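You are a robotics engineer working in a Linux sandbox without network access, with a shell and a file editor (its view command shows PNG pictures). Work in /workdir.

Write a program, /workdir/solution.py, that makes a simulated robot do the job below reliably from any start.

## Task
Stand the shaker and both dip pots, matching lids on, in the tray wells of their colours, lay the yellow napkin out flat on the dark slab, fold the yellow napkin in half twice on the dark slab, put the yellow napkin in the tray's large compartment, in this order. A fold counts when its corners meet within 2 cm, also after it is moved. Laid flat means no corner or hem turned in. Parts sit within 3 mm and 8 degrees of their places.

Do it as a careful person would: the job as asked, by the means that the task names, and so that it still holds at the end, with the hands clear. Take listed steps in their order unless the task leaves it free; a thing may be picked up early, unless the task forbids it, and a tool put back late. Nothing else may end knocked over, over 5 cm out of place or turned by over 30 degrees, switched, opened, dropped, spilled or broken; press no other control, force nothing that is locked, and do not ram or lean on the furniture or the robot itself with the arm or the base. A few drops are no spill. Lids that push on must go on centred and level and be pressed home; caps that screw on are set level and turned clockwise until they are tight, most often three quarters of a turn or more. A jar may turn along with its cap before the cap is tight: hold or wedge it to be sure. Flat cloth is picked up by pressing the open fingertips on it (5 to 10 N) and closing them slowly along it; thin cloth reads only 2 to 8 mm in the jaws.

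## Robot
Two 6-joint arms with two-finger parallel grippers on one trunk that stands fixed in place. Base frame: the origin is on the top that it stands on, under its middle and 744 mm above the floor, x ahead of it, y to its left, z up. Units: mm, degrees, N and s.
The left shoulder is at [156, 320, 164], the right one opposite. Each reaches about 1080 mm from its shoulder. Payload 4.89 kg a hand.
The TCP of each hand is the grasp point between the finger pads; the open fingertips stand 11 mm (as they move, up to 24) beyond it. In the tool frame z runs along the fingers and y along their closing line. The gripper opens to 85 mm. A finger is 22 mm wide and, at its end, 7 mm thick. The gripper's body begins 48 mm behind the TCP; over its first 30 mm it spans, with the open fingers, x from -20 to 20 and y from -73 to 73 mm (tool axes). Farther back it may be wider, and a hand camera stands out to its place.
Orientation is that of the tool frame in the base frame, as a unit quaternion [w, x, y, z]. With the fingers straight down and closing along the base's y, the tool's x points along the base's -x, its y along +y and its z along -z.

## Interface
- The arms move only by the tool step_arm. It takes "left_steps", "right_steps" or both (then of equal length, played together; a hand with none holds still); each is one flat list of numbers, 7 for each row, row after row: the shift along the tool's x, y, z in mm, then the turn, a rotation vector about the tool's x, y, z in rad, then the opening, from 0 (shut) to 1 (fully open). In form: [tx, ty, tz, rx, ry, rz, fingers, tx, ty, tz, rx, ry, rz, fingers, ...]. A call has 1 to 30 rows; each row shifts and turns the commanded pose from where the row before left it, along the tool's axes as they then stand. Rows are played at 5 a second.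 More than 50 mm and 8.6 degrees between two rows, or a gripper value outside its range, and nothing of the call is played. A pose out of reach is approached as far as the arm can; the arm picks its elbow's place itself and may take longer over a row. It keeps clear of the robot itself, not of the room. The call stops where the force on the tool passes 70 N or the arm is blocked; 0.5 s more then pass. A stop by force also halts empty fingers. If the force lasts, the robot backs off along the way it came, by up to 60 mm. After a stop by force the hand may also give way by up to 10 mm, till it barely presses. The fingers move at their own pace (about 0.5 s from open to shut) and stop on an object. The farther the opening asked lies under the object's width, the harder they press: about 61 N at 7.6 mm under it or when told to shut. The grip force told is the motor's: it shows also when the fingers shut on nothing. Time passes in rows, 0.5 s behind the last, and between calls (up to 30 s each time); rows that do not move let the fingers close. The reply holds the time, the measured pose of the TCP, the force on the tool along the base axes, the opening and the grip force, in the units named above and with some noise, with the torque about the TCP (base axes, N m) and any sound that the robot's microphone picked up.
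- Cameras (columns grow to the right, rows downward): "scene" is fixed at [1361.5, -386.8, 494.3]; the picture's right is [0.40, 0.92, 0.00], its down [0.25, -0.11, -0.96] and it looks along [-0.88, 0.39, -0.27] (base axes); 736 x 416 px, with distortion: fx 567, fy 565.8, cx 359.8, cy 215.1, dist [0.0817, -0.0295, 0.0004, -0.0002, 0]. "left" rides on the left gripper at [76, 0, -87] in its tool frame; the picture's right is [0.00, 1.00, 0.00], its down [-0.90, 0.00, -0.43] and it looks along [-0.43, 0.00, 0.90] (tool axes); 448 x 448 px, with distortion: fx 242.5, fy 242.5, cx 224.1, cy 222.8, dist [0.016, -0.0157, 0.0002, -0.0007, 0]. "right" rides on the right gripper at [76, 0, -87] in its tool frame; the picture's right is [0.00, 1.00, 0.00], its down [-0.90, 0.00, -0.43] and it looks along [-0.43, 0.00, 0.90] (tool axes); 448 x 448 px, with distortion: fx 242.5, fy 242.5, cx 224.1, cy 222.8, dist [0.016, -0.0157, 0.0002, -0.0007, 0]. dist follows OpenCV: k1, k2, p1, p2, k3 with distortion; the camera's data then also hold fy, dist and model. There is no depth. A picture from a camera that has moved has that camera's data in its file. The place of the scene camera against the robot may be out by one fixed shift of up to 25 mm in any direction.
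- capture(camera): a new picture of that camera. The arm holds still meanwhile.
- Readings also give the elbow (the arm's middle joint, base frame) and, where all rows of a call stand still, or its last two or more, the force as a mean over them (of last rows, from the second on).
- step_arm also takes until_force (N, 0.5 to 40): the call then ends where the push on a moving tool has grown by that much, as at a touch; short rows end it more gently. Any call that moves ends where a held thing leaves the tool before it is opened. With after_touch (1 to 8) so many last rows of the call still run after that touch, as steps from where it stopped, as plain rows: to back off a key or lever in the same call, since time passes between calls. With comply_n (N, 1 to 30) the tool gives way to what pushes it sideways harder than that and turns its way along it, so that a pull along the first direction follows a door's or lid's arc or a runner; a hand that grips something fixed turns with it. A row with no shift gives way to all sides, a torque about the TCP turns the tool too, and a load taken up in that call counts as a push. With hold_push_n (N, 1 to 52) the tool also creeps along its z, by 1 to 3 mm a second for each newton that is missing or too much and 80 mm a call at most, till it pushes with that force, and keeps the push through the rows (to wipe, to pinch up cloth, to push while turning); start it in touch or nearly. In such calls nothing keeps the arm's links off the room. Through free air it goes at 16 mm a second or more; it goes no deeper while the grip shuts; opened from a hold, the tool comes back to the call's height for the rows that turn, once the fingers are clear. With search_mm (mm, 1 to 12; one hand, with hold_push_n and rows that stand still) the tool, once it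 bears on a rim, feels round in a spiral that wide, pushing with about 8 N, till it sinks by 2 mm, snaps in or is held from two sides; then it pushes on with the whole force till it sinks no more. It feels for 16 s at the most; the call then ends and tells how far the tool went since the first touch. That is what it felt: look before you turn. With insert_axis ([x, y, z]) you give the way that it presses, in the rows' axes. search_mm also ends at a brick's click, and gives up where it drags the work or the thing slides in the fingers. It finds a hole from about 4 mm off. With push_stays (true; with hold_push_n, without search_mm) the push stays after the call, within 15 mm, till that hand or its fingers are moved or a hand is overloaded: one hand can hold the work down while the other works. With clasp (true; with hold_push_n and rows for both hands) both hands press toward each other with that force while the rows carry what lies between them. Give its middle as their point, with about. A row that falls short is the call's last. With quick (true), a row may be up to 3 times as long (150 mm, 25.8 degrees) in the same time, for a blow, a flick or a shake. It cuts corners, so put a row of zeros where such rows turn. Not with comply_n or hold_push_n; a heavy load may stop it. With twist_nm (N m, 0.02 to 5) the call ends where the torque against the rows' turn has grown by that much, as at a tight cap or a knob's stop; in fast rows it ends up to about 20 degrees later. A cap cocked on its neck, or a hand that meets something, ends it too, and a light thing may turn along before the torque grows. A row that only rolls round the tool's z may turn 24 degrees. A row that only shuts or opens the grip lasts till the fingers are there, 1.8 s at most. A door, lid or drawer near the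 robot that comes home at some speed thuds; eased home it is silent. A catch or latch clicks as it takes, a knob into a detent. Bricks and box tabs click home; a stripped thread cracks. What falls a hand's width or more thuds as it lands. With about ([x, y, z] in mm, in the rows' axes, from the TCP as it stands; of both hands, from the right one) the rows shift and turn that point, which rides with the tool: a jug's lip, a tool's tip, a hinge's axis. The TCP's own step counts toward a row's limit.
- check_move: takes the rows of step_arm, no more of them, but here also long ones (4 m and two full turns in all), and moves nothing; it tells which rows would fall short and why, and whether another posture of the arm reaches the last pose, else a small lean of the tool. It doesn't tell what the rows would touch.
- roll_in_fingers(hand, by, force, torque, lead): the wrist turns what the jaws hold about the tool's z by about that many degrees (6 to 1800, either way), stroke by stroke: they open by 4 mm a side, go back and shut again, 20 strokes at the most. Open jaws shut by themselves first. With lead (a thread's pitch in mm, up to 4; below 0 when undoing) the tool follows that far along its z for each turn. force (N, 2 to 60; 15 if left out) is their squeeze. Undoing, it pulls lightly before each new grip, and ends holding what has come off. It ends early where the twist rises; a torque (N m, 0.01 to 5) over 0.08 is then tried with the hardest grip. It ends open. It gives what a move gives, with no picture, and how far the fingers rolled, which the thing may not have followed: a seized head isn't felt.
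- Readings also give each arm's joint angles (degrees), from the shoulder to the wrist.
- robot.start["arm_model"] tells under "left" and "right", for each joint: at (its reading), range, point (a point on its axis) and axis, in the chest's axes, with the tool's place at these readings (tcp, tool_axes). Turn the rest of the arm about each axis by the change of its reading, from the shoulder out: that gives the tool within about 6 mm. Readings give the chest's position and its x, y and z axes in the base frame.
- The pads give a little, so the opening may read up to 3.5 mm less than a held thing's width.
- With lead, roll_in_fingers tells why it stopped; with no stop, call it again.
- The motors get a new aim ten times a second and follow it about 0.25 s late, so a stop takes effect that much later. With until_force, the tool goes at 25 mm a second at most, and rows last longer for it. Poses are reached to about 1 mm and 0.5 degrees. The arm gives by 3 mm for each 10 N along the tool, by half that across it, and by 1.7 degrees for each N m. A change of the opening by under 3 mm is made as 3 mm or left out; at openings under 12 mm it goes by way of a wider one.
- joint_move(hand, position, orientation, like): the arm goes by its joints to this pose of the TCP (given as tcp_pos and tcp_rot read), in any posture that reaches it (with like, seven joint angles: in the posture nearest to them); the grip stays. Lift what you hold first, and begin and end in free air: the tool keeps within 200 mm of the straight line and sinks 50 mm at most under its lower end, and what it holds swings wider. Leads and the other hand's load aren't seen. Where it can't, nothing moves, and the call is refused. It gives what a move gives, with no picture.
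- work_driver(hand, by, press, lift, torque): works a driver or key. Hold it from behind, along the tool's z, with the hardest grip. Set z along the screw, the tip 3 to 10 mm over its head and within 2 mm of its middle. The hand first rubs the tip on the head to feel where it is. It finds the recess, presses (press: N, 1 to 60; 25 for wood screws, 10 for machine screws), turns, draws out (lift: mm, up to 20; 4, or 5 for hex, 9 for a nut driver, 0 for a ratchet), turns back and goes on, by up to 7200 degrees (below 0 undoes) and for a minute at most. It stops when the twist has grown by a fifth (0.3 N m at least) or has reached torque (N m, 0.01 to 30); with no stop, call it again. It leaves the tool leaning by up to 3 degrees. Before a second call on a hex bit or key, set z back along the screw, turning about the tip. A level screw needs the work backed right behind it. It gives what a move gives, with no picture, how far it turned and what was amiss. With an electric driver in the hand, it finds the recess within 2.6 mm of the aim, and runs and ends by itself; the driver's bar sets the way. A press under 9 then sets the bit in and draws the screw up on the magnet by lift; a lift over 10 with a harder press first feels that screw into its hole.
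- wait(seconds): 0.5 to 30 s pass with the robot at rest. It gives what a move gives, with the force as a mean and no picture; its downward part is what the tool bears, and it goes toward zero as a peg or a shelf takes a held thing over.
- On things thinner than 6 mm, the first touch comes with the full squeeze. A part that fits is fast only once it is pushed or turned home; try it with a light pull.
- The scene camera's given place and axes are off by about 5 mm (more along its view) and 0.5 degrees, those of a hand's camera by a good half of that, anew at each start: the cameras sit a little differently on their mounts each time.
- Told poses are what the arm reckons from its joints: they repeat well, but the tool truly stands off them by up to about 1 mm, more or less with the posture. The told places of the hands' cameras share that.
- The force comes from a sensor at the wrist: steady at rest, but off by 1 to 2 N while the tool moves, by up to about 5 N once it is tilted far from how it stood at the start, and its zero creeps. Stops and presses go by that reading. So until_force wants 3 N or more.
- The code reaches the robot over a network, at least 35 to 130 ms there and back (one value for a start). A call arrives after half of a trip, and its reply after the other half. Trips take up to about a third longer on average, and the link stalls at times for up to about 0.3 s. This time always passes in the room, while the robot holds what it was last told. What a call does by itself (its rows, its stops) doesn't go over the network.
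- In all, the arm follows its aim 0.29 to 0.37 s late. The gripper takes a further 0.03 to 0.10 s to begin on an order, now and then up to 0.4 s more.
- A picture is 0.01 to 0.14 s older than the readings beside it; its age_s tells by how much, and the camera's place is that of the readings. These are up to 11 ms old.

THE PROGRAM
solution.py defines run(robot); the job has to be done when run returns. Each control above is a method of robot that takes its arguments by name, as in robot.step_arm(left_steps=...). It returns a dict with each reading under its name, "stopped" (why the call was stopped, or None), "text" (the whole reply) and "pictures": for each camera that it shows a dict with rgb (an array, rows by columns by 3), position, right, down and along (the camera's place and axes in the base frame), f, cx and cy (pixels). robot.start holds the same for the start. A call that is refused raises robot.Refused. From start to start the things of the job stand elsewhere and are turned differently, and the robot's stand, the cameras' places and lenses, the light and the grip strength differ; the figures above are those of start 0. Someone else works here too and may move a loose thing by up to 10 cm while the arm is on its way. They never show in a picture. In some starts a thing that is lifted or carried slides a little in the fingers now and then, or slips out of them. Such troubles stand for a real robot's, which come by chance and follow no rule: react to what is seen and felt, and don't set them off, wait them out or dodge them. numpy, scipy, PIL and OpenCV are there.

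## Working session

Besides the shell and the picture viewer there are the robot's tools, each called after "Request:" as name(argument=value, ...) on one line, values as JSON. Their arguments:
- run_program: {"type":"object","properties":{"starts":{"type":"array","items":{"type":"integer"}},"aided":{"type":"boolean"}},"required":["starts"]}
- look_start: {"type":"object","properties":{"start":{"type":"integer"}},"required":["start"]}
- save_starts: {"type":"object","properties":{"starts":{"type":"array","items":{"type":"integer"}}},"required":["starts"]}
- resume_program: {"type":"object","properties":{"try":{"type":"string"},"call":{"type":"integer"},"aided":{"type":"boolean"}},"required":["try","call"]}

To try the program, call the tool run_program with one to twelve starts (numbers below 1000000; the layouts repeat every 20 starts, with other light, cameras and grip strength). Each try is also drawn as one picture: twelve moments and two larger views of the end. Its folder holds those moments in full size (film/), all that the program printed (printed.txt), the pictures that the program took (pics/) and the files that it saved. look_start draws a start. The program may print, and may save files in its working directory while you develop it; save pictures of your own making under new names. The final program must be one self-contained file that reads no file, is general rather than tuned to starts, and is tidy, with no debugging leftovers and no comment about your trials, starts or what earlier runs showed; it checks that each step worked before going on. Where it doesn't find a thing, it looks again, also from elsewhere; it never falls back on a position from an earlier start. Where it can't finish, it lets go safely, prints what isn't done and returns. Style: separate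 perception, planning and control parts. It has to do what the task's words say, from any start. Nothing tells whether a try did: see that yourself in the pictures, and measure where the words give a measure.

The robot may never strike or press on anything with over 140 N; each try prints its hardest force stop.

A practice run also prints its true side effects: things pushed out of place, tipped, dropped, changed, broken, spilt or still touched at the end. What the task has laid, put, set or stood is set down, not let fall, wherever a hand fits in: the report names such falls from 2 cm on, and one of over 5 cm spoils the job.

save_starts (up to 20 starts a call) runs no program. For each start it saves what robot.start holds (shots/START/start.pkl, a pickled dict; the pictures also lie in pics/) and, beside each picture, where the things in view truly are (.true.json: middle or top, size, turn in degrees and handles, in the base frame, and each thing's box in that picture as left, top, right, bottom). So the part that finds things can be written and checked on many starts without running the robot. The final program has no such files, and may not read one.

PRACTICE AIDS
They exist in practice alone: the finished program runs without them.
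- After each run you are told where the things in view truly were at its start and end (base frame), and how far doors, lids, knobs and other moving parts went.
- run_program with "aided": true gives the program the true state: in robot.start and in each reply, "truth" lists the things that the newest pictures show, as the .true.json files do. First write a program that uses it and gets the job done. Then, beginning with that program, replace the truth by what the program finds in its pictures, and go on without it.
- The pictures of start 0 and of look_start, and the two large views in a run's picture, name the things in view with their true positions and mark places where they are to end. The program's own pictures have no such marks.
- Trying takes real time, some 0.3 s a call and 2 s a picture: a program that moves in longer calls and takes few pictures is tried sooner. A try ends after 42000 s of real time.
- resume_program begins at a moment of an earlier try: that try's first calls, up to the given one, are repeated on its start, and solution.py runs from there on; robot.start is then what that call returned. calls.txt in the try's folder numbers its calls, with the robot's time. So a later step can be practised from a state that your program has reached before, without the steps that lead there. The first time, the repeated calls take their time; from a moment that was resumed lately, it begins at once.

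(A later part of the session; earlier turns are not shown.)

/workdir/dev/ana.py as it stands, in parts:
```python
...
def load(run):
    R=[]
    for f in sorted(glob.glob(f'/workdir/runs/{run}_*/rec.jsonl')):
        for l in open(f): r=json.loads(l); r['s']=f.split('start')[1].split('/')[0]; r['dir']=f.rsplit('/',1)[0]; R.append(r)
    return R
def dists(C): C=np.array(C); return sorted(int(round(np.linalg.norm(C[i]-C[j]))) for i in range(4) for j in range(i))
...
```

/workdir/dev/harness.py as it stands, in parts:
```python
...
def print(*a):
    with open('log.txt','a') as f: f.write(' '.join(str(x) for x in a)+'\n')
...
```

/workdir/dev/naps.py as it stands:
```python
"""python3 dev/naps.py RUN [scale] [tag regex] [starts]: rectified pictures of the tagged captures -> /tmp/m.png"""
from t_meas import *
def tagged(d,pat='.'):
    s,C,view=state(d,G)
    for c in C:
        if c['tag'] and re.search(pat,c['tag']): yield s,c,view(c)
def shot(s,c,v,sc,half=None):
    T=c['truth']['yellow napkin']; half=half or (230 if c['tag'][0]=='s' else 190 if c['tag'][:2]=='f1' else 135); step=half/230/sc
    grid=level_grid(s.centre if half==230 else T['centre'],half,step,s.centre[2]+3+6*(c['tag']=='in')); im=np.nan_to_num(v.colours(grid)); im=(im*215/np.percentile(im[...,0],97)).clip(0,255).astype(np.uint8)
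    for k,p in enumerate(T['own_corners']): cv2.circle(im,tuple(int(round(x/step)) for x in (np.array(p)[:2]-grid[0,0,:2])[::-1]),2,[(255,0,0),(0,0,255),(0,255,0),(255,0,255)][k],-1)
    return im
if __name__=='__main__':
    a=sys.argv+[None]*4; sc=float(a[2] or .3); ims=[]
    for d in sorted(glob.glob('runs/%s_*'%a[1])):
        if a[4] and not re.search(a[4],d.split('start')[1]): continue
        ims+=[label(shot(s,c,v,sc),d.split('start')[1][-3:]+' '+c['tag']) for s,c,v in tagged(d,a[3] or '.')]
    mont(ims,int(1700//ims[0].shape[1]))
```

```bash
cd /workdir && cat dev/x.py dev/z.py dev/e34.py dev/harness.py dev/mk.sh dev/mt.sh
```

```text
import json
def true_site(T):
    sl=T['dark slab']; S=np.array(sl['top'],float); site=Site(); site.level=S[2]; site.slab=Square(S,sl['yaw']+90,210); n=site.slab.axes()[:,1]; site.wall=(n,n@S+636)
    tr=T['bamboo tasting tray']; sc=tr['size'][1]/322; A=turn(UP,tr['yaw']); site.tray=tray_from_wells(*[at_height(tr['centre'],S[2])+A@[k*74.5,114.4,0]*sc for k in(-1,1)],-90)
    return site
MOCK='MOCK' in os.environ
def quick_eyes(robot):
    if 'dark slab' not in robot.truth:
        e=Eyes(Arms(robot,Planner(Site()))); e._assume_wall(np.array([0,1.,0])); e.look((320,-40,0),520); robot.start=robot.last
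    eyes=Eyes(Arms(robot,Planner(true_site(robot.truth)))); sl=eyes.site.slab
    for h in HANDS:
        eyes.aim_at(sl.centre,450,[h]); eyes.whites[h]=table_white([View(eyes.arms.picture(h))],sl) if not MOCK else 1.0
    pickle.dump((tuple(sl),eyes.mounts,eyes.whites),open('eyes.pk','wb')); return eyes
def record(**k):
    with open('rec.jsonl','a') as f: f.write(json.dumps(k,default=lambda a:np.round(a,1).tolist())+'\n')
def corners(robot):
    if MOCK: return np.array(robot.truth['dark slab']['top'])+[[160,-160,0],[160,160,0],[-160,160,0],[-160,-160,0.]]
    return np.array(robot.truth['yellow napkin']['own_corners'],float)
def H(y): return at_height(heading(y),0)
class Way:
    """named stances (x,y,z,yaw,half,lean,splay); twist turns the closing axis outward"""
    def __init__(s,twist=0): s.names=[]; s.rows=[]; s.twist=twist; s.holds=None; s.dhalf=0
    def add(s,name,p,yaw,half,lean=0,splay=0,n=1,twist=None):
        if s.rows: yaw=s.rows[-1][3]+wrap(yaw-s.rows[-1][3])
        r=np.array([*p,yaw,half,lean,splay,(s.rows[-1][7] if s.rows else s.twist) if twist is None else twist],float); new=list(np.linspace(s.rows[-1],r,n+1)[1:]) if n>1 else [r]
        s.rows+=new; s.names+=[name]*len(new); return s
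    def poses(s,hold,opening=0.):
        R=np.array(s.rows); rots=(Rotation.from_euler('ZYX',R[:,[3,5,6]]*[1,1,-hold.side],degrees=True)*Rotation.from_euler('Z',(hold.side or 1)*R[:,7:],degrees=True)).as_matrix()@tool_rot(hold.turn,hold.tilt)
        tips=R[:,:3]+np.c_[(hold.side*(R[:,4]+s.dhalf)*heading(R[:,3]+90)-8*np.sign(hold.tilt)*heading(R[:,3]+hold.turn+(hold.side or 1)*R[:,7])).T,abs(rots[:,2,:2])@[11,7+opening/2]]
        return Pose(tips-tip_reach(opening)*rots[...,2],rots)
    def st(s,name,opening=0.):
        P={h:s.poses(k,opening) for h,k in s.holds.items()}
        return [{h:(Pose(p.pos[i],p.rot[i]),opening) for h,p in P.items()} for i,n in enumerate(s.names) if name is None or n==name]
    def plan(s,pl,tilts=(0,15,-15,30,-30)):
        def alone(hand,side):
            holds=[Hold(side,*w) for w in itertools.product((90,-90),tilts)]; Q=arm_joints(hand,stack([s.poses(k) for k in holds])); rooms=pl.room(hand,Q,10).min(-1)
            return [(k,arm_shape(hand,q,25)[1],r) for k,q,r in zip(holds,Q,rooms) if r>1 and abs(np.diff(q,axis=0)).max()<100]
        opts=[]
        for hands in(HANDS,HANDS[::-1]):
            if s.rows[0][4]==0: opts+=[(r,{hands[0]:k}) for k,L,r in alone(hands[0],0)]
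            else: opts+=[(min(a[2],b[2],mutual_room(a[1],b[1]).min()),dict(zip(hands,(a[0],b[0])))) for a,b in itertools.product(alone(hands[0],1),alone(hands[1],-1))]
        opts=[(min(r,20)-sum((k.tilt/10)**2 for k in h.values()),h) for r,h in opts if r>1]
        if opts: s.holds=max(opts,key=lambda o:o[0])[1]; return s
class Lab:
    def __init__(s,robot):
        s.r=robot; s.eyes=quick_eyes(robot); s.a=s.eyes.arms; s.pl=s.eyes.planner; s.site=s.eyes.site; s.sl=s.site.slab; s.F=Folding(s.eyes); s.D=s.F.draping; s.rng=np.random.default_rng(startno()+runno()*1000)
    def look(s,tag,reach=225):
        nap=s.F.look(reach); note(s.r,tag,nap); return nap
    def reach(s,w,op):
        hover,*later=[{h:p for h,(p,_) in x.items()} for x in w.st(None,op)]
        s.a.travel(hover,later[:30],20); s.a.move(*w.st('reach',op),step=30)
    def pinch(s,w,op,slide=0,force=5,hands=None,steps=1):
        """slide: the hand moves by this much outward (along the closing axis) while it shuts"""
        a=s.a; hands=hands or list(w.holds); a.press(hands,force); yaw=w.rows[0][3]
        def row(h,o,t): return shifted(a.aim[h],-(tip_reach(op*(1-t))-tip_reach(op))*a.aim[h].rot[:,2]+t*slide*H(yaw+(w.holds[h].side or 1)*w.twist)),o
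        a.play({h:[row(h,op*(1-k/steps),k/steps) for k in range(1,steps)]+[row(h,0,1-.2/steps),row(h,0,1)] for h in hands})
    def peek(s,w,tag):
        """wrist pictures; nearest true corner against each fingertip as (forward, outward, up)"""
        out=[]
        for h,k in w.holds.items():
            s.a.picture(h); print('tag',s.r.npic,'w'+tag); p=s.a.pose(h); tip=p.pos+23.7*p.rot[:,2]; C=corners(s.r)-tip; c=C[np.linalg.norm(C,axis=1).argmin()]
            out.append(c@turn(UP,w.rows[-1][3])*[1,k.side or 1,1])
        return out
    def taut(s,w,most=20,back=3):
        a=s.a; left=H(w.rows[-1][3]+90); b={h:a.aim[h] for h in w.holds}
        a.glide({h:shifted(b[h],most*k.side*left) for h,k in w.holds.items()},step=2,until_force=3)
        g=np.mean([k.side*left@(a.aim[h].pos-b[h].pos) for h,k in w.holds.items()]); w.dhalf+=g-back; return g
    def good_hems(s,nap):
        C=corners(s.r)[:,:2]; out=[]
        for i in range(4):
            j=(i+1)%4; a,b=(i,j) if left_of(C[j]-C[i])@(nap.centre-C[i])>0 else (j,i); u=unit(C[b]-C[a])
            if span(C[a],C[b])>308 and all(-6<nap.depth(p)<7 for p in(C[a],C[b],C[a]+40*u,C[b]-40*u)): out.append((span(C[a],C[b]),a,b))
        return [o[1:] for o in sorted(out,reverse=True)]
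def begin(L,pa,pb,g,out=None):
    """g: pin (edge grip) or op (ridge grip), ins (pair), gap (outer finger's distance outside)"""
    yaw=bearing(pb-pa)-90 if out is None else out
    if out is None: u=unit((pb-pa)[:2]); ia,ib=np.broadcast_to(g['ins'],2); pa,pb=pa[:2]+ia*u,pb[:2]-ib*u
    if 'pin' in g: op=g['pin']+g.get('gap',8); back=g['pin']-op/2; slide=.5
    else: op,back,slide=g['op'],0,0
    half=span(pa,pb)/2; m=L.site.ground((pa+pb)[:2]/2)-back*H(yaw); m2=m-op*slide*H(yaw); h2=max(half-g.get('slack',1.5),0)
    w=Way().add('reach',m+145*UP,yaw,half+15*(half>0)).add('reach',m+45*UP,yaw,half).add('reach',m+g.get('z',4)*UP,yaw,half).add('up',m2+25*UP,yaw,h2)
    w.op,w.m,w.half,w.yaw,w.depth,w.g,w.slide=op,m2,h2,yaw,g.get('pin',op/2),g,slide; return w
def follow(L,stations,step):
    stations=[{h:(p,L.a.opening[h]) for h,(p,_) in x.items()} for x in stations]
    for _ in range(3):
        stopped=L.a.glide(*stations,step=step)
        if not stopped: return
        if 'limit' in stopped or 'left the tool' not in stopped: break
        stations=stations[np.argmin([sum(np.linalg.norm(p.pos-L.a.aim[h].pos) for h,(p,_) in x.items()) for x in stations]):]
    raise Trouble(stopped)
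def take(L,w,rec):
    a=L.a; g=w.g; op=w.op; L.reach(w,op); a.press(list(w.holds),g.get('force',5)); GF=lambda h:a.readings[h+'_grip_force']
    def row(h,o,up=0): return shifted(a.aim[h],-(tip_reach(o)-tip_reach(op))*a.aim[h].rot[:,2]-(op-o)*w.slide*H(w.yaw)+up*UP),o
    n=g.get('steps',6); O=np.linspace(op,2.5,n+1)[1:]
    stopped=a.play({h:[row(h,o,0.7*(o<9)) for o in O]+[row(h,2.5,1.5)] for h in w.holds})
    if stopped and 'limit' in stopped: rec['spike']=1
    else:
        for o in(1.6,0.7):
            loose=[h for h in w.holds if GF(h)<5]
            if loose: a.play({h:[(a.aim[h],o)] for h in loose})
        follow(L,w.st('up'),12); rec.update(W=[a.width(h) for h in w.holds],GF=[GF(h) for h in w.holds],O=[a.opening[h] for h in w.holds],sides=[k.side for k in w.holds.values()],tilts=[k.tilt for k in w.holds.values()],m=w.m,yaw=w.yaw)
        if min(rec['W'])>1 and min(rec['GF'])>2 or MOCK: return True
        a.glide({h:shifted(a.aim[h],-12*UP) for h in w.holds})
    a.grip({h:30 for h in w.holds}); return False
def release(L,w,e,rec):
    A=L.a; o=e['open']; follow(L,w.st('down'),10); rec.update(end=w.rows[len(w.names)-1-w.names[::-1].index('down')],W2=[A.width(h) for h in w.holds],GF2=[A.readings[h+'_grip_force'] for h in w.holds],dhalf=w.dhalf)
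    A.glide(*w.st('down',o)[-1:]*3); A.move(*w.st('out',o),step=10); A.move(*w.st('leave',o))
def relay(L,make,e,length,rec,yaws=None,centre=None,run=40,taut=False,high=60):
    sl=L.sl; lean=e['lean']
    def way(y):
        w=make(); hg=length-w.depth; f=H(y); end=(sl.centre+12*sl.axes()[:,0] if centre is None else centre)+(hg-length/2)*f; h=w.half
        w.add('lift',w.m+(80 if h else hg+40)*UP-(40 if h else min(hg/2,70))*H(w.yaw),w.yaw,h).add('lift',end-(hg+run)*f+(hg+high)*UP,y,h,n=8).add('hang',end-(hg+run)*f+(hg+20)*UP,y,h)
        w.add('sweep',end-(hg+run-10)*f+(hg+2)*UP,y,h).add('sweep',end-(hg+run-70)*f+(hg-30)*UP,y,h).add('sweep',end-25*f+(18+e['z']*.6)*UP,y,h,lean,n=2).add('down',end+e['z']*UP,y,h,lean)
        return w.add('out',end+e['fw']*f+(e['z']+e['up'])*UP,y,h,lean).add('leave',end+30*f+145*UP,y,h).plan(L.pl)
    y0=make().yaw; w=first(way(y) for y in sorted(sl.yaw+np.arange(0,360,90) if yaws is None else yaws,key=lambda y:abs(wrap(y-y0)))[:3])
    if w is None: return False
    if take(L,w,rec):
        s=0; follow(L,w.st('lift',s),35)
        if taut: rec['taut']=L.taut(w)
        if length<200: follow(L,w.st('lift')[-1:]*5,20); L.a.picture('scene'); print('tag',L.r.npic,'h'); rec['Ch']=corners(L.r)
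        follow(L,w.st('hang',s)*5+w.st('sweep',s),20 if length>200 else 12); release(L,w,e,rec); L.lead=w.rows[-1][3]
    return True
def done(L,tag,rec,reach=225):
    nap=L.look(tag,reach); t=L.r.truth['yellow napkin']; record(**rec,tag=tag,C1=corners(L.r),Q=nap.corners(),open=t['lies_open'],top=t['top_z']-L.sl.centre[2],pic=L.r.npic,t=L.r.last['time']); return nap
def ccw(Q): return Q if left_of((Q[1]-Q[0])[:2])@(Q[2]-Q[0])[:2]>0 else Q[::-1]
def ordered(a,b,inside): return (a,b) if left_of((b-a)[:2])@(inside[:2]-a[:2])>0 else (b,a)

def classic(L,pa,pb,ta,tb,g,e,rec,peak=0.7):
    """edge pa->pb (cloth on its left) goes onto ta, tb"""
    w=begin(L,pa,pb,g); y=bearing(tb-ta)-90; f=-H(y); ia,ib=np.broadcast_to(g['ins'],2); end=L.site.ground((ta+tb)[:2]/2+(ia-ib)/2*heading(y+90))+(e['past']-w.depth)*f; h=w.half; r=span(w.m,end)/2; ln=-e['lean']
    w.add('arc',w.m+0.35*(end-w.m)+peak*r*UP,y,h,ln*.3,n=2).add('arc',w.m+0.55*(end-w.m)+peak*r*UP,y,h,ln*.7).add('arc',end-20*f+(16+e['z'])*UP,y,h,ln,n=2).add('down',end+e['z']*UP,y,h,ln)
    w.add('out',end+e['fw']*f+(e['z']+e['up'])*UP,y,h,ln).add('leave',end+30*f+145*UP,y,h+20*(h>0))
    if not w.plan(L.pl): return False
    if take(L,w,rec): follow(L,w.st('arc'),15); release(L,w,e,rec); L.lead=y
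    return True
E4=dict(lean=-25,open=30,z=8,fw=30,up=2); E2=dict(lean=35,open=14,z=8,fw=22,up=26)
def flatten(L,ins=48):
    nap=L.look('s0'); e=max([e for e in nap.edges(50) if 130<span(e.start,e.end)<350],key=lambda e:span(e.start,e.end)+200*e.square.sum()); c1=corners(L.r)[1]
    g=dict(pin=35,ins=(32,13) if span(e.start,c1)<span(e.end,c1) else (13,32)); rec=dict(op='p1',g=g,e=E4)
    if not relay(L,lambda:begin(L,e.start,e.end,g),E4,322,rec): print('no plan p1')
    nap=done(L,'s1',rec)
    for _ in range(3):
        C=corners(L.r); a,b=ordered(*C[:2],nap.centre); u=unit((b-a)[:2]); n=left_of(u); g=dict(pin=35,ins=ins); rec=dict(op='p2',g=g,e=E4)
        a,b=[p[:2]+(40+nap.chord(p[:2]+s*ins*u+40*n,n)[0]+1.5)*n for p,s in((a,1),(b,-1))]
        relay(L,lambda:begin(L,a,b,g),E4,322,rec); nap=done(L,'s2',rec)
        if nap_truth(L.r)[2][0]>302 or MOCK: return nap
def closeup(L,p,tag):
    L.eyes.look(L.site.ground(p[:2]),260,tilts=(8,20),sight=8); print('tag',L.r.npic,'z'+tag)
def main(robot):
    L=Lab(robot); k=startno()//20%12; nap=flatten(L); C=corners(robot); S=span(C[2],C[3]); R3=dict(lean=40,open=14,z=8,fw=45,up=0,past=8)
    rec=dict(op='f1',C0=C,Q0=nap.corners())
    if k%3:
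        pa,pb=C[2]+S/2*unit(C[1]-C[2]),C[3]+S/2*unit(C[0]-C[3]); pa,pb=ordered(pa,pb,C[0]); g=dict(op=(38,30)[k%3-1],ins=24,force=6); rec.update(g=g)
        relay(L,lambda:begin(L,pa,pb,g),E2,S/2,rec,run=60); tag='f1r%d'%g['op']
    else:
        i,j=(0,1) if left_of((C[1]-C[0])[:2])@(C[2]-C[0])[:2]>0 else (1,0); g=dict(pin=32,ins=48); rec.update(g=g); classic(L,C[i],C[j],C[3-i],C[3-j],g,R3,rec); tag='f1c'
    nap=done(L,tag,rec,190); C=corners(robot); closeup(L,C[0],'1'); closeup(L,C[1],'1')
    Q=ccw(nap.corners()) if not MOCK else C[:,:2]*[.5,1]+[150,0]
    Q=np.roll(Q,-np.argmin((Q+np.roll(Q,-1,0))@heading(L.lead)),0)  # Q0->Q1 is the open edge
    rec=dict(op='f2',C0=C,Q0=Q); kind=k%4
    if kind<3 and k not in(4,10):
        pa,pb=(Q[0]+Q[1])/2,(Q[2]+Q[3])/2; g=dict(op=38,ins=((12,16),(12,16),(6,16))[kind],force=(7,14,10)[kind],z=5); rec.update(g=g); tag='f2r%d'%kind
        relay(L,lambda:begin(L,pa,pb,g),E2,S/2,rec,run=60)
    else:
        g=dict(pin=35,ins=(40,14),z=5); g2=dict(g,ins=(14,40)); rec.update(g=g); tag='f2c'; e=dict(R3,z=10,up=15,fw=30)
        classic(L,Q[1],Q[2],Q[0],Q[3],g,e,rec) or classic(L,Q[3],Q[0],Q[2],Q[1],g2,e,rec) or print('no plan f2')
    nap=done(L,tag,rec,150); closeup(L,corners(robot).mean(0),'2')
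    for rep in range(3):
        if nap_truth(robot)[2][5]>60 and not MOCK: break
        Q=ccw(nap.corners()) if not MOCK else corners(robot)[:,:2]*.5+[150,0]; M=(Q+np.roll(Q,1,0))/2; i=np.argmax(M@heading(L.lead)); p=M[i]; y=bearing(Q[i]-Q[i-1])-90
        g=dict(pin=(20,28,36)[(k//2+rep)%3],gap=10,z=6); rec=dict(op='carry',g=g,C0=corners(robot),Q0=Q)
        relay(L,lambda:begin(L,p,p,g,y),E2,span(p,M[i-2])+5,rec,yaws=[y],run=35,high=100); nap=done(L,'c%d'%g['pin'],rec,150); closeup(L,corners(robot).mean(0),'3')

# ---------------- dev harness ----------------
import os, pickle, time, traceback, builtins
def print(*a):
    with open('log.txt','a') as f: f.write(' '.join(str(x) for x in a)+'\n')
def startno(): return int(os.getcwd().split('start')[-1].split('_')[0]) if 'start' in os.getcwd() else 0
def runno(): return int(os.path.basename(os.getcwd()).split('_')[0])
def things(r):
    t=r.get('truth') or []
    return {x['name']:x for x in (t if isinstance(t,list) else t['things'])}
class Proxy:
    def __init__(s,r):
        s._r=r; s.start=r.start; s.Refused=r.Refused; s.n=0; s.truth=things(r.start); s.npic=0; s.last=r.start
    def __getattr__(s,name):
        f=getattr(s._r,name)
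        def call(**kw):
            r=f(**kw); s.n+=1
            if name=='check_move':
                if 'every row' not in r['text']: print('   check',r['text'][:200])
                return r
            s.truth.update(things(r)); s.fresh=things(r)
            if name=='capture':
                s.npic+=1
                pickle.dump({'pic':r['pictures'][kw['camera']],'truth':things(r),'cam':kw['camera'],'read':{k:v for k,v in s.last.items() if k not in('pictures','truth','text')}},open('cap%03d.pk'%s.npic,'wb'))
                print('  #%d cap%03d %s'%(s.n,s.npic,kw['camera']))
            else:
                s.last=r
                hs=[h for h in HANDS if h+'_steps' in kw] or HANDS
                print('  #%d t%.1f'%(s.n,r['time']),name[:4],*['%s %s F%s w%.1f g%.0f'%(h[0].upper(),r[h+'_tcp_pos'],r[h+'_ft_force'],r[h+'_width'],r[h+'_grip_force']) for h in hs],(r['stopped'] or '')[:110], r.get('sound') or '')
            return r
        return call
def save(n,im): cv2.imwrite(n+'.png',im[...,::-1])
def run(robot):
    t0=time.time()
    try: main(Proxy(robot))
    except Exception:
        print(traceback.format_exc()); builtins.print('EXC',traceback.format_exc()[-300:])
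    print('real',round(time.time()-t0))
def report_rigid(robot):
    T=robot.truth
    if 'bamboo tasting tray' not in T: return
    tr=T['bamboo tasting tray']; sc=tr['size'][1]/322; A=turn(UP,tr['yaw']); z=tr['foot_top_z'][0]
    print('RIGID',*['%.1f/z%d/t%d'%(span(T[n]['centre'],T[n[:-4]]['centre'] if 'lid' in n else tr['centre']+A@[k*74.5,114.4,0]*sc),T[n]['foot_top_z'][0]-z,T[n]['tilt']) for n,k in(('pepper shaker',0),('salsa pot',-1),('guacamole pot',1),('salsa pot lid',-1),('guacamole pot lid',1)) if n in T])
def start_eyes(robot):
    eyes=Eyes(Arms(robot,Planner(Site()))); eyes.find_bearings(); pickle.dump((tuple(eyes.site.slab),eyes.mounts,eyes.whites),open('eyes.pk','wb')); return eyes
def nap_truth(robot):
    t=robot.truth['yellow napkin']; C=np.array(t['own_corners']); D=sorted(int(np.linalg.norm(C[i]-C[j])) for i in range(4) for j in range(i))
    return t,C,D
def note(robot,tag,nap):
    t,C,D=nap_truth(robot); Q=nap.corners(); print('tag',robot.npic,tag)
    print('>',tag,'open',t['lies_open'],'top',round(t['top_z']-C[:,2].min()),'D',[d for d in D if d<100] or D[:4],'vis',[int(span(a,b)) for a,b in zip(Q,np.roll(Q,1,0))],[int(-nap.depth(q)) for q in Q],round(nap.area**.5))
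    return t,C,D
#!/bin/bash
# usage: dev/mk.sh files...   builds solution.py from src (all but 90_run) + harness + files
cd /workdir; cat $(ls src/*.py | grep -v 90_) dev/harness.py "$@" > solution.py; python3 -m py_compile solution.py
python3 dev/undef.py
#!/bin/bash
cd /workdir; rm -rf /tmp/mock/000_start3; dev/mk.sh "$@"; MOCK=1 python3 dev/mock.py 3 runs/021_start303/cap001.pk | tail -4; grep -E "TROUBLE|Error|line " /tmp/mock/000_start3/log.txt | tail -4 | cut -c1-200; wc -l /tmp/mock/000_start3/rec.jsonl
```

```bash
cd /workdir && ls runs | tail -14; ls runs/026_start*/ | head -40; cat dev/an2.py dev/ana.py dev/naps2.py dev/mock.py; python3 - <<'E'
import pickle,glob
f=sorted(glob.glob('runs/026_start*/cap006.pk'))[0]
d=pickle.load(open(f,'rb')); print(d['truth']['yellow napkin'])
E
```

```text
025_start569
025_start589
026_start729
026_start754
026_start778
026_start789
026_start814
026_start838
026_start849
026_start874
026_start898
026_start909
026_start934
026_start958
runs/026_start729/:
calls.txt
cap001.pk
cap002.pk
cap003.pk
cap004.pk
cap005.pk
cap006.pk
cap007.pk
cap008.pk
cap009.pk
cap010.pk
cap011.pk
cap012.pk
cap013.pk
eyes.pk
film
film.png
log.txt
pics
printed.txt
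rec.jsonl
solution.py

runs/026_start754/:
calls.txt
cap001.pk
cap002.pk
cap003.pk
cap004.pk
cap005.pk
cap006.pk
cap007.pk
eyes.pk
film
film.png
log.txt
pics
printed.txt
rec.jsonl
from ana import *
import itertools
for s,G in itertools.groupby(load(sys.argv[1]),lambda r:r['s']):
    def one(r):
        D=dists(r['C1']); grip='NOPLAN' if 'W' not in r else ','.join('%g>%g/%d'%x for x in zip(r['O'],r['W'],r['GF'])) if 'end' not in r or min(r['GF2'])<2 or len(sys.argv)>2 else ''
        return r['tag']+'!'*('end' not in r)+(' '+grip if grip else '')+' '+str({'p1':D[3],'p2':D[:4],'f1':D[:2]}.get(r['op'],D)).replace(' ','')
    print(s,' | '.join(map(one,G)))
import json,glob,sys,numpy as np
def load(run):
    R=[]
    for f in sorted(glob.glob(f'/workdir/runs/{run}_*/rec.jsonl')):
        for l in open(f): r=json.loads(l); r['s']=f.split('start')[1].split('/')[0]; r['dir']=f.rsplit('/',1)[0]; R.append(r)
    return R
def dists(C): C=np.array(C); return sorted(int(round(np.linalg.norm(C[i]-C[j]))) for i in range(4) for j in range(i))
if __name__=='__main__':
    R=load(sys.argv[1]); s=None
    for r in R:
        if r['s']!=s: s=r['s']; print('\n'+s,end=': ')
        print(r['tag']+('F' if r.get('full') else '')+('' if 'end' in r else '!')+('~' if min(r.get('W2',[1]))<.5 else '')+':%d'%(100*r['open'])+'*'*r['flat'],end=' ')
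"""python3 dev/naps2.py RUN scale tagregex a:b [startregex]"""
import itertools
from naps import *
a=sys.argv+[None]; sc=float(a[2]); ims=[]; lo,hi=map(int,a[4].split(':'))
for d in sorted(glob.glob('runs/%s_*'%a[1])):
    if a[5] and not re.search(a[5],d.split('start')[1]): continue
    ims+=[label(shot(s,c,v,sc),d.split('start')[1][-3:]+' '+c['tag']+' %d'%(100*c['truth']['yellow napkin']['lies_open'])) for s,c,v in itertools.islice(tagged(d,a[3]),lo,hi)]
mont(ims,int(1700//ims[0].shape[1]))
"""kinematic mock: python3 dev/mock.py START [resume_cap.pk] -> runs solution.py in /tmp/mock/000_startS, pictures faked from a flat ortho texture"""
import sys,os,pickle,json,numpy as np,runpy,cv2,glob
from scipy.spatial.transform import Rotation as Rot
S=int(sys.argv[1]); st=pickle.load(open(f'/workdir/shots/{S%20}/start.pkl','rb')); T={}
for c in('scene','left','right'): T.update({t['name']:t for t in json.load(open(f'/workdir/shots/{S%20}/pics/000_{c}.true.json'))['things']})
tex=st['pictures']['scene']
if len(sys.argv)>2:
    d=pickle.load(open(sys.argv[2],'rb')); st.update(d['read']); T.update(d['truth']); tex=d['pic']
st['truth']=list(T.values()); z0=T['salsa pot']['foot_top_z'][0] if 'salsa pot' in T else -5
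sl=T.get('dark slab',{'top':[316,68,z0],'yaw':-94,'name':'dark slab'}); T['dark slab']=sl; st['truth']=list(T.values()); WN=-np.array([np.cos(np.radians(sl['yaw'])),np.sin(np.radians(sl['yaw'])),0]); WD=WN@sl['top']+635
G=runpy.run_path('/workdir/solution.py')
class R:
    class Refused(Exception): pass
    def __init__(s):
        s.start=st; s.t=0; s.P={h:(np.array(st[h+'_tcp_pos']),Rot.from_quat(np.roll(st[h+'_tcp_rot'],-1)).as_matrix()) for h in('left','right')}; s.w={h:st[h+'_width'] for h in s.P}; s.minroom=999
    def rep(s,stopped=None):
        r={'time':s.t,'stopped':stopped,'text':'every row is in reach','truth':st['truth']}
        for h,(p,M) in s.P.items():
            q=G['arm_joints'](h,G['Pose'](p,M))
            r.update({h+'_tcp_pos':p.round(1).tolist(),h+'_tcp_rot':np.roll(Rot.from_matrix(M).as_quat(),1).tolist(),h+'_ft_force':[0,0,0],h+'_width':max(s.w[h],1.8),h+'_grip_force':0 if s.w[h]>5 else 30,h+'_joint angles':np.insert(q,2,0).tolist()})
        return r
    def step_arm(s,left_steps=None,right_steps=None,**kw):
        A={h:np.reshape(v,(-1,7)) for h,v in(('left',left_steps),('right',right_steps)) if v is not None}; n=len(list(A.values())[0]); assert 1<=n<=30 and all(len(v)==n for v in A.values())
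        for i in range(n):
            for h,v in A.items():
                r=v[i]; assert np.linalg.norm(r[:3])<=50 and np.degrees(np.linalg.norm(r[3:6]))<=8.6 and 0<=r[6]<=1,r
                p,M=s.P[h]; s.P[h]=(p+M@r[:3],M@Rot.from_rotvec(r[3:6]).as_matrix()); s.w[h]=r[6]*85
            q={h:G['arm_joints'](h,G['Pose'](*s.P[h])) for h in s.P}
            for h in A:
                o=G['OTHER'][h]; L=G['arm_shape'](h,q[h],s.w[h])[1]; room=np.nan_to_num(min(G['own_room'](q[h],L),G['mutual_room'](L,G['arm_shape'](o,q[o],s.w[o])[1]),WD-(np.maximum(L.starts@WN,L.ends@WN)+L.radii)[2:].max()),nan=-999)
                if room<min(0,s.minroom-5): s.minroom=room; print('ROOM',round(float(room)),h,round(s.t,1),s.P[h][0].round(),q[h].round())
            s.t+=.2
            if 'until_force' in kw and min(s.P[h][0][2] for h in A)<z0+24: return s.rep('force changed')
        s.t+=.6; s.minroom=999; return s.rep()
    def wait(s,seconds): s.t+=seconds; return s.rep()
    def check_move(s,**kw): return s.rep()
    def capture(s,camera):
        pic=dict(st['pictures'][camera])
        if camera!='scene':
            p,M=s.P[camera]; pic.update(position=p+M@[76,0,-87],right=M[:,1],down=M@[-.9026,0,-.4305],along=M@[-.4305,0,.9026])
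            v,u=np.mgrid[:448,:448]; d=pic['along']+((u-pic['cx'])/pic['f'])[...,None]*pic['right']+((v-pic['cy'])/pic['f'])[...,None]*pic['down']
            X=pic['position']+d*((z0-pic['position'][2])/np.minimum(d[...,2],-1e-3))[...,None]-tex['position']; z=X@tex['along']
            pic['rgb']=cv2.remap(np.asarray(tex['rgb']),(X@tex['right']/z*tex['f']+tex['cx']).astype('f'),(X@tex['down']/z*tex['f']+tex['cy']).astype('f'),1)
        return dict(s.rep(),pictures={camera:pic})
d=f'/tmp/mock/000_start{S}'; os.makedirs(d,exist_ok=True); os.chdir(d)
for f in glob.glob('*'): os.remove(f)
r=R(); G['run'](r); print('mock done',S,round(r.t))
{'name': 'yellow napkin', 'centre': [322.0, 22.0, -9.0], 'corners': [[469.0, -147.0, -9.0], [497.0, 166.0, -7.0], [178.0, 192.0, -9.0], [153.0, -130.0, -8.0]], 'top_z': 1.0, 'own_corners': [[469.0, -147.0, -9.0], [497.0, 166.0, -7.0], [178.0, 192.0, -9.0], [153.0, -130.0, -8.0]], 'lies_open': 0.97}
```

View /workdir/start0/pics/000_scene.png

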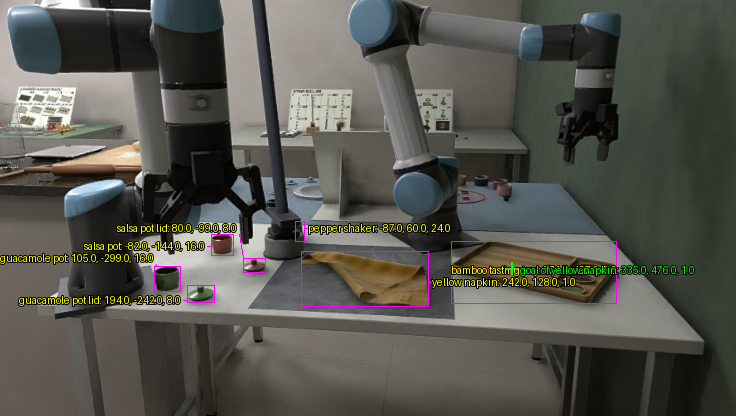

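```bash
cd /workdir && (cd dev && python3 an2.py 026); cat dev/naps.py; PYTHONPATH=dev python3 dev/naps2.py 026 0.55 '^(s|f|c)' 0:7 '729|754|778|789|814|838'
```

```text
729 s1 314 | s2 [314,316,320,323] | f1c! NOPLAN [314,316] | f2r0 [8,10,315,318,325,328]
754 s1! 2.5>2.9/0,2.5>2.1/8 254 | s2! NOPLAN [75,110,130,254] | s2! NOPLAN [75,110,130,254] | s2! NOPLAN [75,110,130,254]
778 s1 308 | s2 2.5>1.9/36,1.6>1.9/37 [66,97,163,272] | s2 [168,251,267,272] | s2 [232,270,322,325]
789 s1 283 | s2 [318,319,319,323] | f1c! NOPLAN [318,319] | f2c [19,46,295,309,321,335]
814 s1 308 | s2 [309,309,314,323] | f1r38! 2.5>3.1/0,2.5>2/30 [291,300]
838 s1! 0.7>2/23,1.6>0.8/23 252 | s2! NOPLAN [79,105,125,252] | s2! NOPLAN [79,105,125,252]
849 s1 287 | s2 [311,315,320,325] | f1c! NOPLAN [311,315] | f2r2 [11,28,299,310,312,323]
874 s1 313 | s2 [311,317,320,323] | f1r38 [3,9] | f2c [4,19,34,34,40,41] | c20! 2.5>2.8/0 [4,16,43,44,47,47] | c28 [9,45,52,52,71,79]
898 s1 297 | s2 [316,317,322,324] | f1r30! 1.6>0/60,2.5>2/30 [279,309] | f2r0 [21,29,304,323,325,344]
909 s1 315 | s2 [312,317,318,321] | f1c! NOPLAN [312,317] | f2r1 [3,4,318,320,320,321]
934 s1 316 | s2 [293,313,322,323] | s2 [291,318,324,324] | s2! 2.5>2/19,0.7>0/0 [252,288,311,324]
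958 s1 284 | s2 [318,318,324,324] | f1r30! 0.7>0/18,0.7>2.4/2 [282,298] | f2c [18,53,284,285,303,307]
"""python3 dev/naps.py RUN [scale] [tag regex] [starts]: rectified pictures of the tagged captures -> /tmp/m.png"""
from t_meas import *
def tagged(d,pat='.'):
    s,C,view=state(d,G)
    for c in C:
        if c['tag'] and re.search(pat,c['tag']): yield s,c,view(c)
def shot(s,c,v,sc,half=None):
    T=c['truth']['yellow napkin']; half=half or (230 if c['tag'][0]=='s' else 190 if c['tag'][:2]=='f1' else 135); step=half/230/sc
    grid=level_grid(s.centre if half==230 else T['centre'],half,step,s.centre[2]+3+6*(c['tag']=='in')); im=np.nan_to_num(v.colours(grid)); im=(im*215/np.percentile(im[...,0],97)).clip(0,255).astype(np.uint8)
    for k,p in enumerate(T['own_corners']): cv2.circle(im,tuple(int(round(x/step)) for x in (np.array(p)[:2]-grid[0,0,:2])[::-1]),2,[(255,0,0),(0,0,255),(0,255,0),(255,0,255)][k],-1)
    return im
if __name__=='__main__':
    a=sys.argv+[None]*4; sc=float(a[2] or .3); ims=[]
    for d in sorted(glob.glob('runs/%s_*'%a[1])):
        if a[4] and not re.search(a[4],d.split('start')[1]): continue
        ims+=[label(shot(s,c,v,sc),d.split('start')[1][-3:]+' '+c['tag']) for s,c,v in tagged(d,a[3] or '.')]
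    mont(ims,int(1700//ims[0].shape[1]))Traceback (most recent call last):
  File "/workdir/dev/naps2.py", line 3, in <module>
    from naps import *
  File "/workdir/dev/naps.py", line 2, in <module>
    from t_meas import *
  File "/workdir/dev/t_meas.py", line 2, in <module>
    from data import *
  File "/workdir/dev/data.py", line 1, in <module>
    import pickle,glob,re,numpy as np,cv2,sys,os
ModuleNotFoundError: No module named 'cv2'
```

View /tmp/m.png

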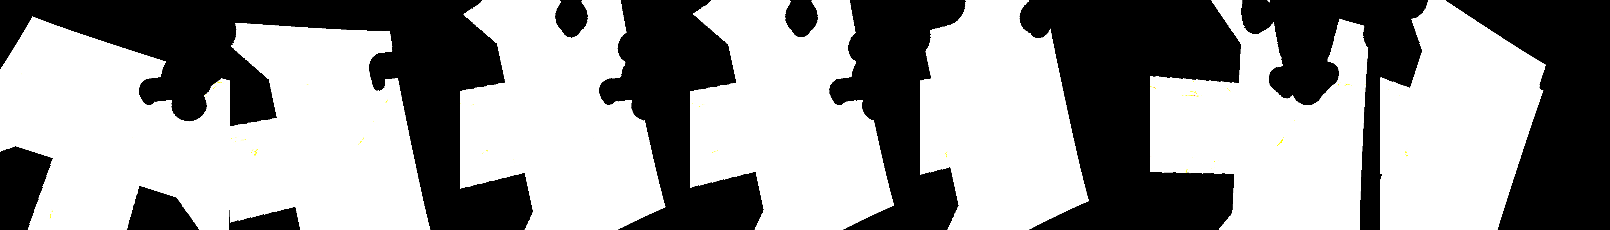

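```bash
cd /workdir && python3 dev/naps2.py 026 0.52 '^(s|f|c)' 0:7 '729|789|874|909|849' && echo ok
```

```text
ok
```

View /tmp/m.png

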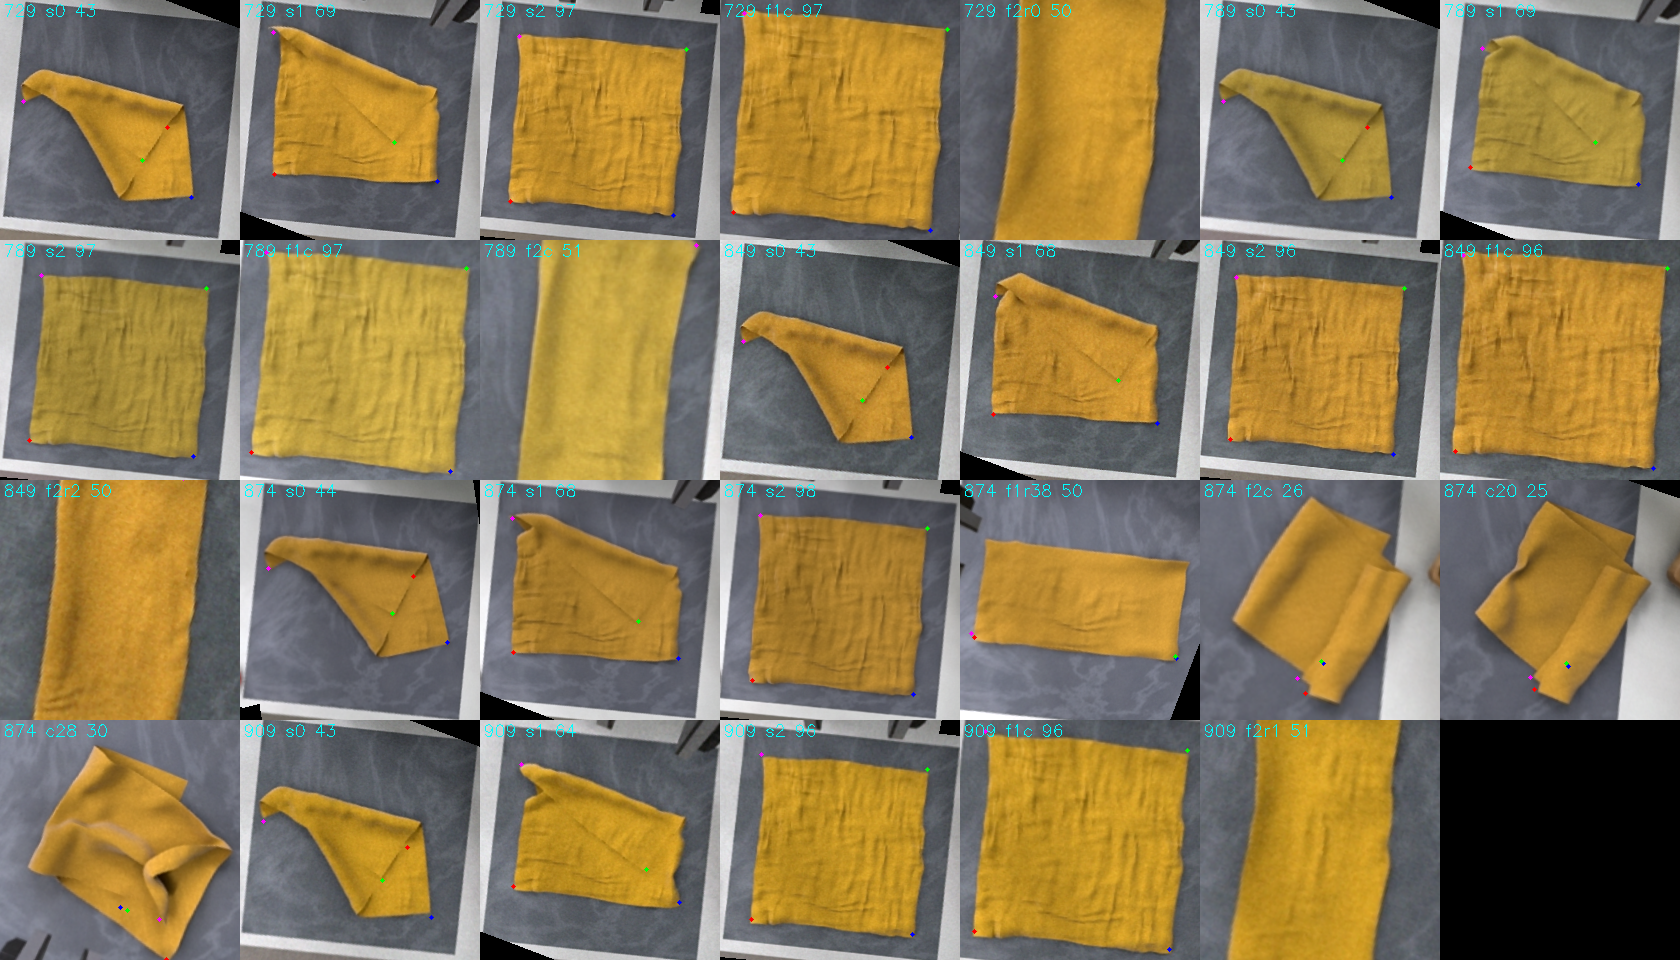

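```bash
cd /workdir && grep -n "K[0-9]" dev/e32.py dev/y.py | cut -c1-420; cd dev; python3 - <<'E'
from ana import *
for run in ('024','025','026'):
  for r in load(run):
    if r.get('op')=='carry' or 'K' in r['tag']: print(run,r['s'],r['tag'],'end' in r,dists(r['C0']) if 'C0' in r else '',dists(r['C1']),r.get('W'))
E
cat ed.py t_flat.py | cut -c1-260
```

```text
dev/e32.py:1:VAR={'flatgrip':['G5','G5','G1'],'flatend':['E2','E3','E4','E5'],'f1':[('G1','R0'),('G1','R1'),('G5','R0'),('G1','R2'),('G1','R3'),('G5','R2'),('G1','R4')],'f2':['R0','R1','R2','R3','R4'],'carry':['K0','K1','K2','K3']}
dev/e32.py:25:                p=Q[np.linalg.norm(Q-corners(robot).mean(0)[:2],axis=1).argmin()] if k=='K2' else M[np.argmax(M@heading(L.lead+180*(k!='K1')))]; lead=L.lead-bearing(p-c)
dev/e32.py:26:                relay(L,lambda:begin(L,p,p,{'K2':'C','K3':'N'}.get(k,'G1'),bearing(p-c)),'E2',2*span(p,c),160,rec,yaws=[bearing(p-c)],run=35,high=100)
024 425 cK1 True [17, 25, 28, 34, 39, 43] [11, 20, 40, 46, 52, 60] [2.0]
024 434 cK3 True [4, 7, 9, 22, 29, 30] [7, 14, 18, 20, 34, 35] [2.4]
024 434 cK0 True [7, 14, 18, 20, 34, 35] [19, 77, 78, 96, 101, 142] [2.4]
026 874 c20 False [4, 19, 34, 34, 40, 41] [4, 16, 43, 44, 47, 47] [2.8]
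026 874 c28 True [4, 16, 43, 44, 47, 47] [9, 45, 52, 52, 71, 79] [2.5]
def sub(f,a,b,n=1):
    f='/workdir/'+f; s=open(f).read(); assert a in s,(f,a); open(f,'w').write(s.replace(a,b,n))
def cut(f,a,b,new):
    f='/workdir/'+f; s=open(f).read(); i=s.index(a); j=s.index(b,i) if b else len(s); open(f,'w').write(s[:i]+new+s[j:])
from naps import *
from ana import load,dists
rows=[]; cache={}
for run in sys.argv[1:]:
  for r in load(run):
    if r['open']>.85 and dists(r['C1'])[0]>200:
        if r['dir'] not in cache: cache={r['dir']:state(r['dir'],G)}
        s,Cs,view=cache[r['dir']]; v=view(Cs[r['pic']-1]); g=level_grid(s.centre,300,1.,s.centre[2]+3); n=find_napkin([v],g,np.zeros(g.shape[:2],bool))
        if n is not None: rows.append((r['dir'],r['pic'],np.array(r['C1']),r['open'],n.outline))
pickle.dump(rows,open('/tmp/flat.pk','wb'))
```

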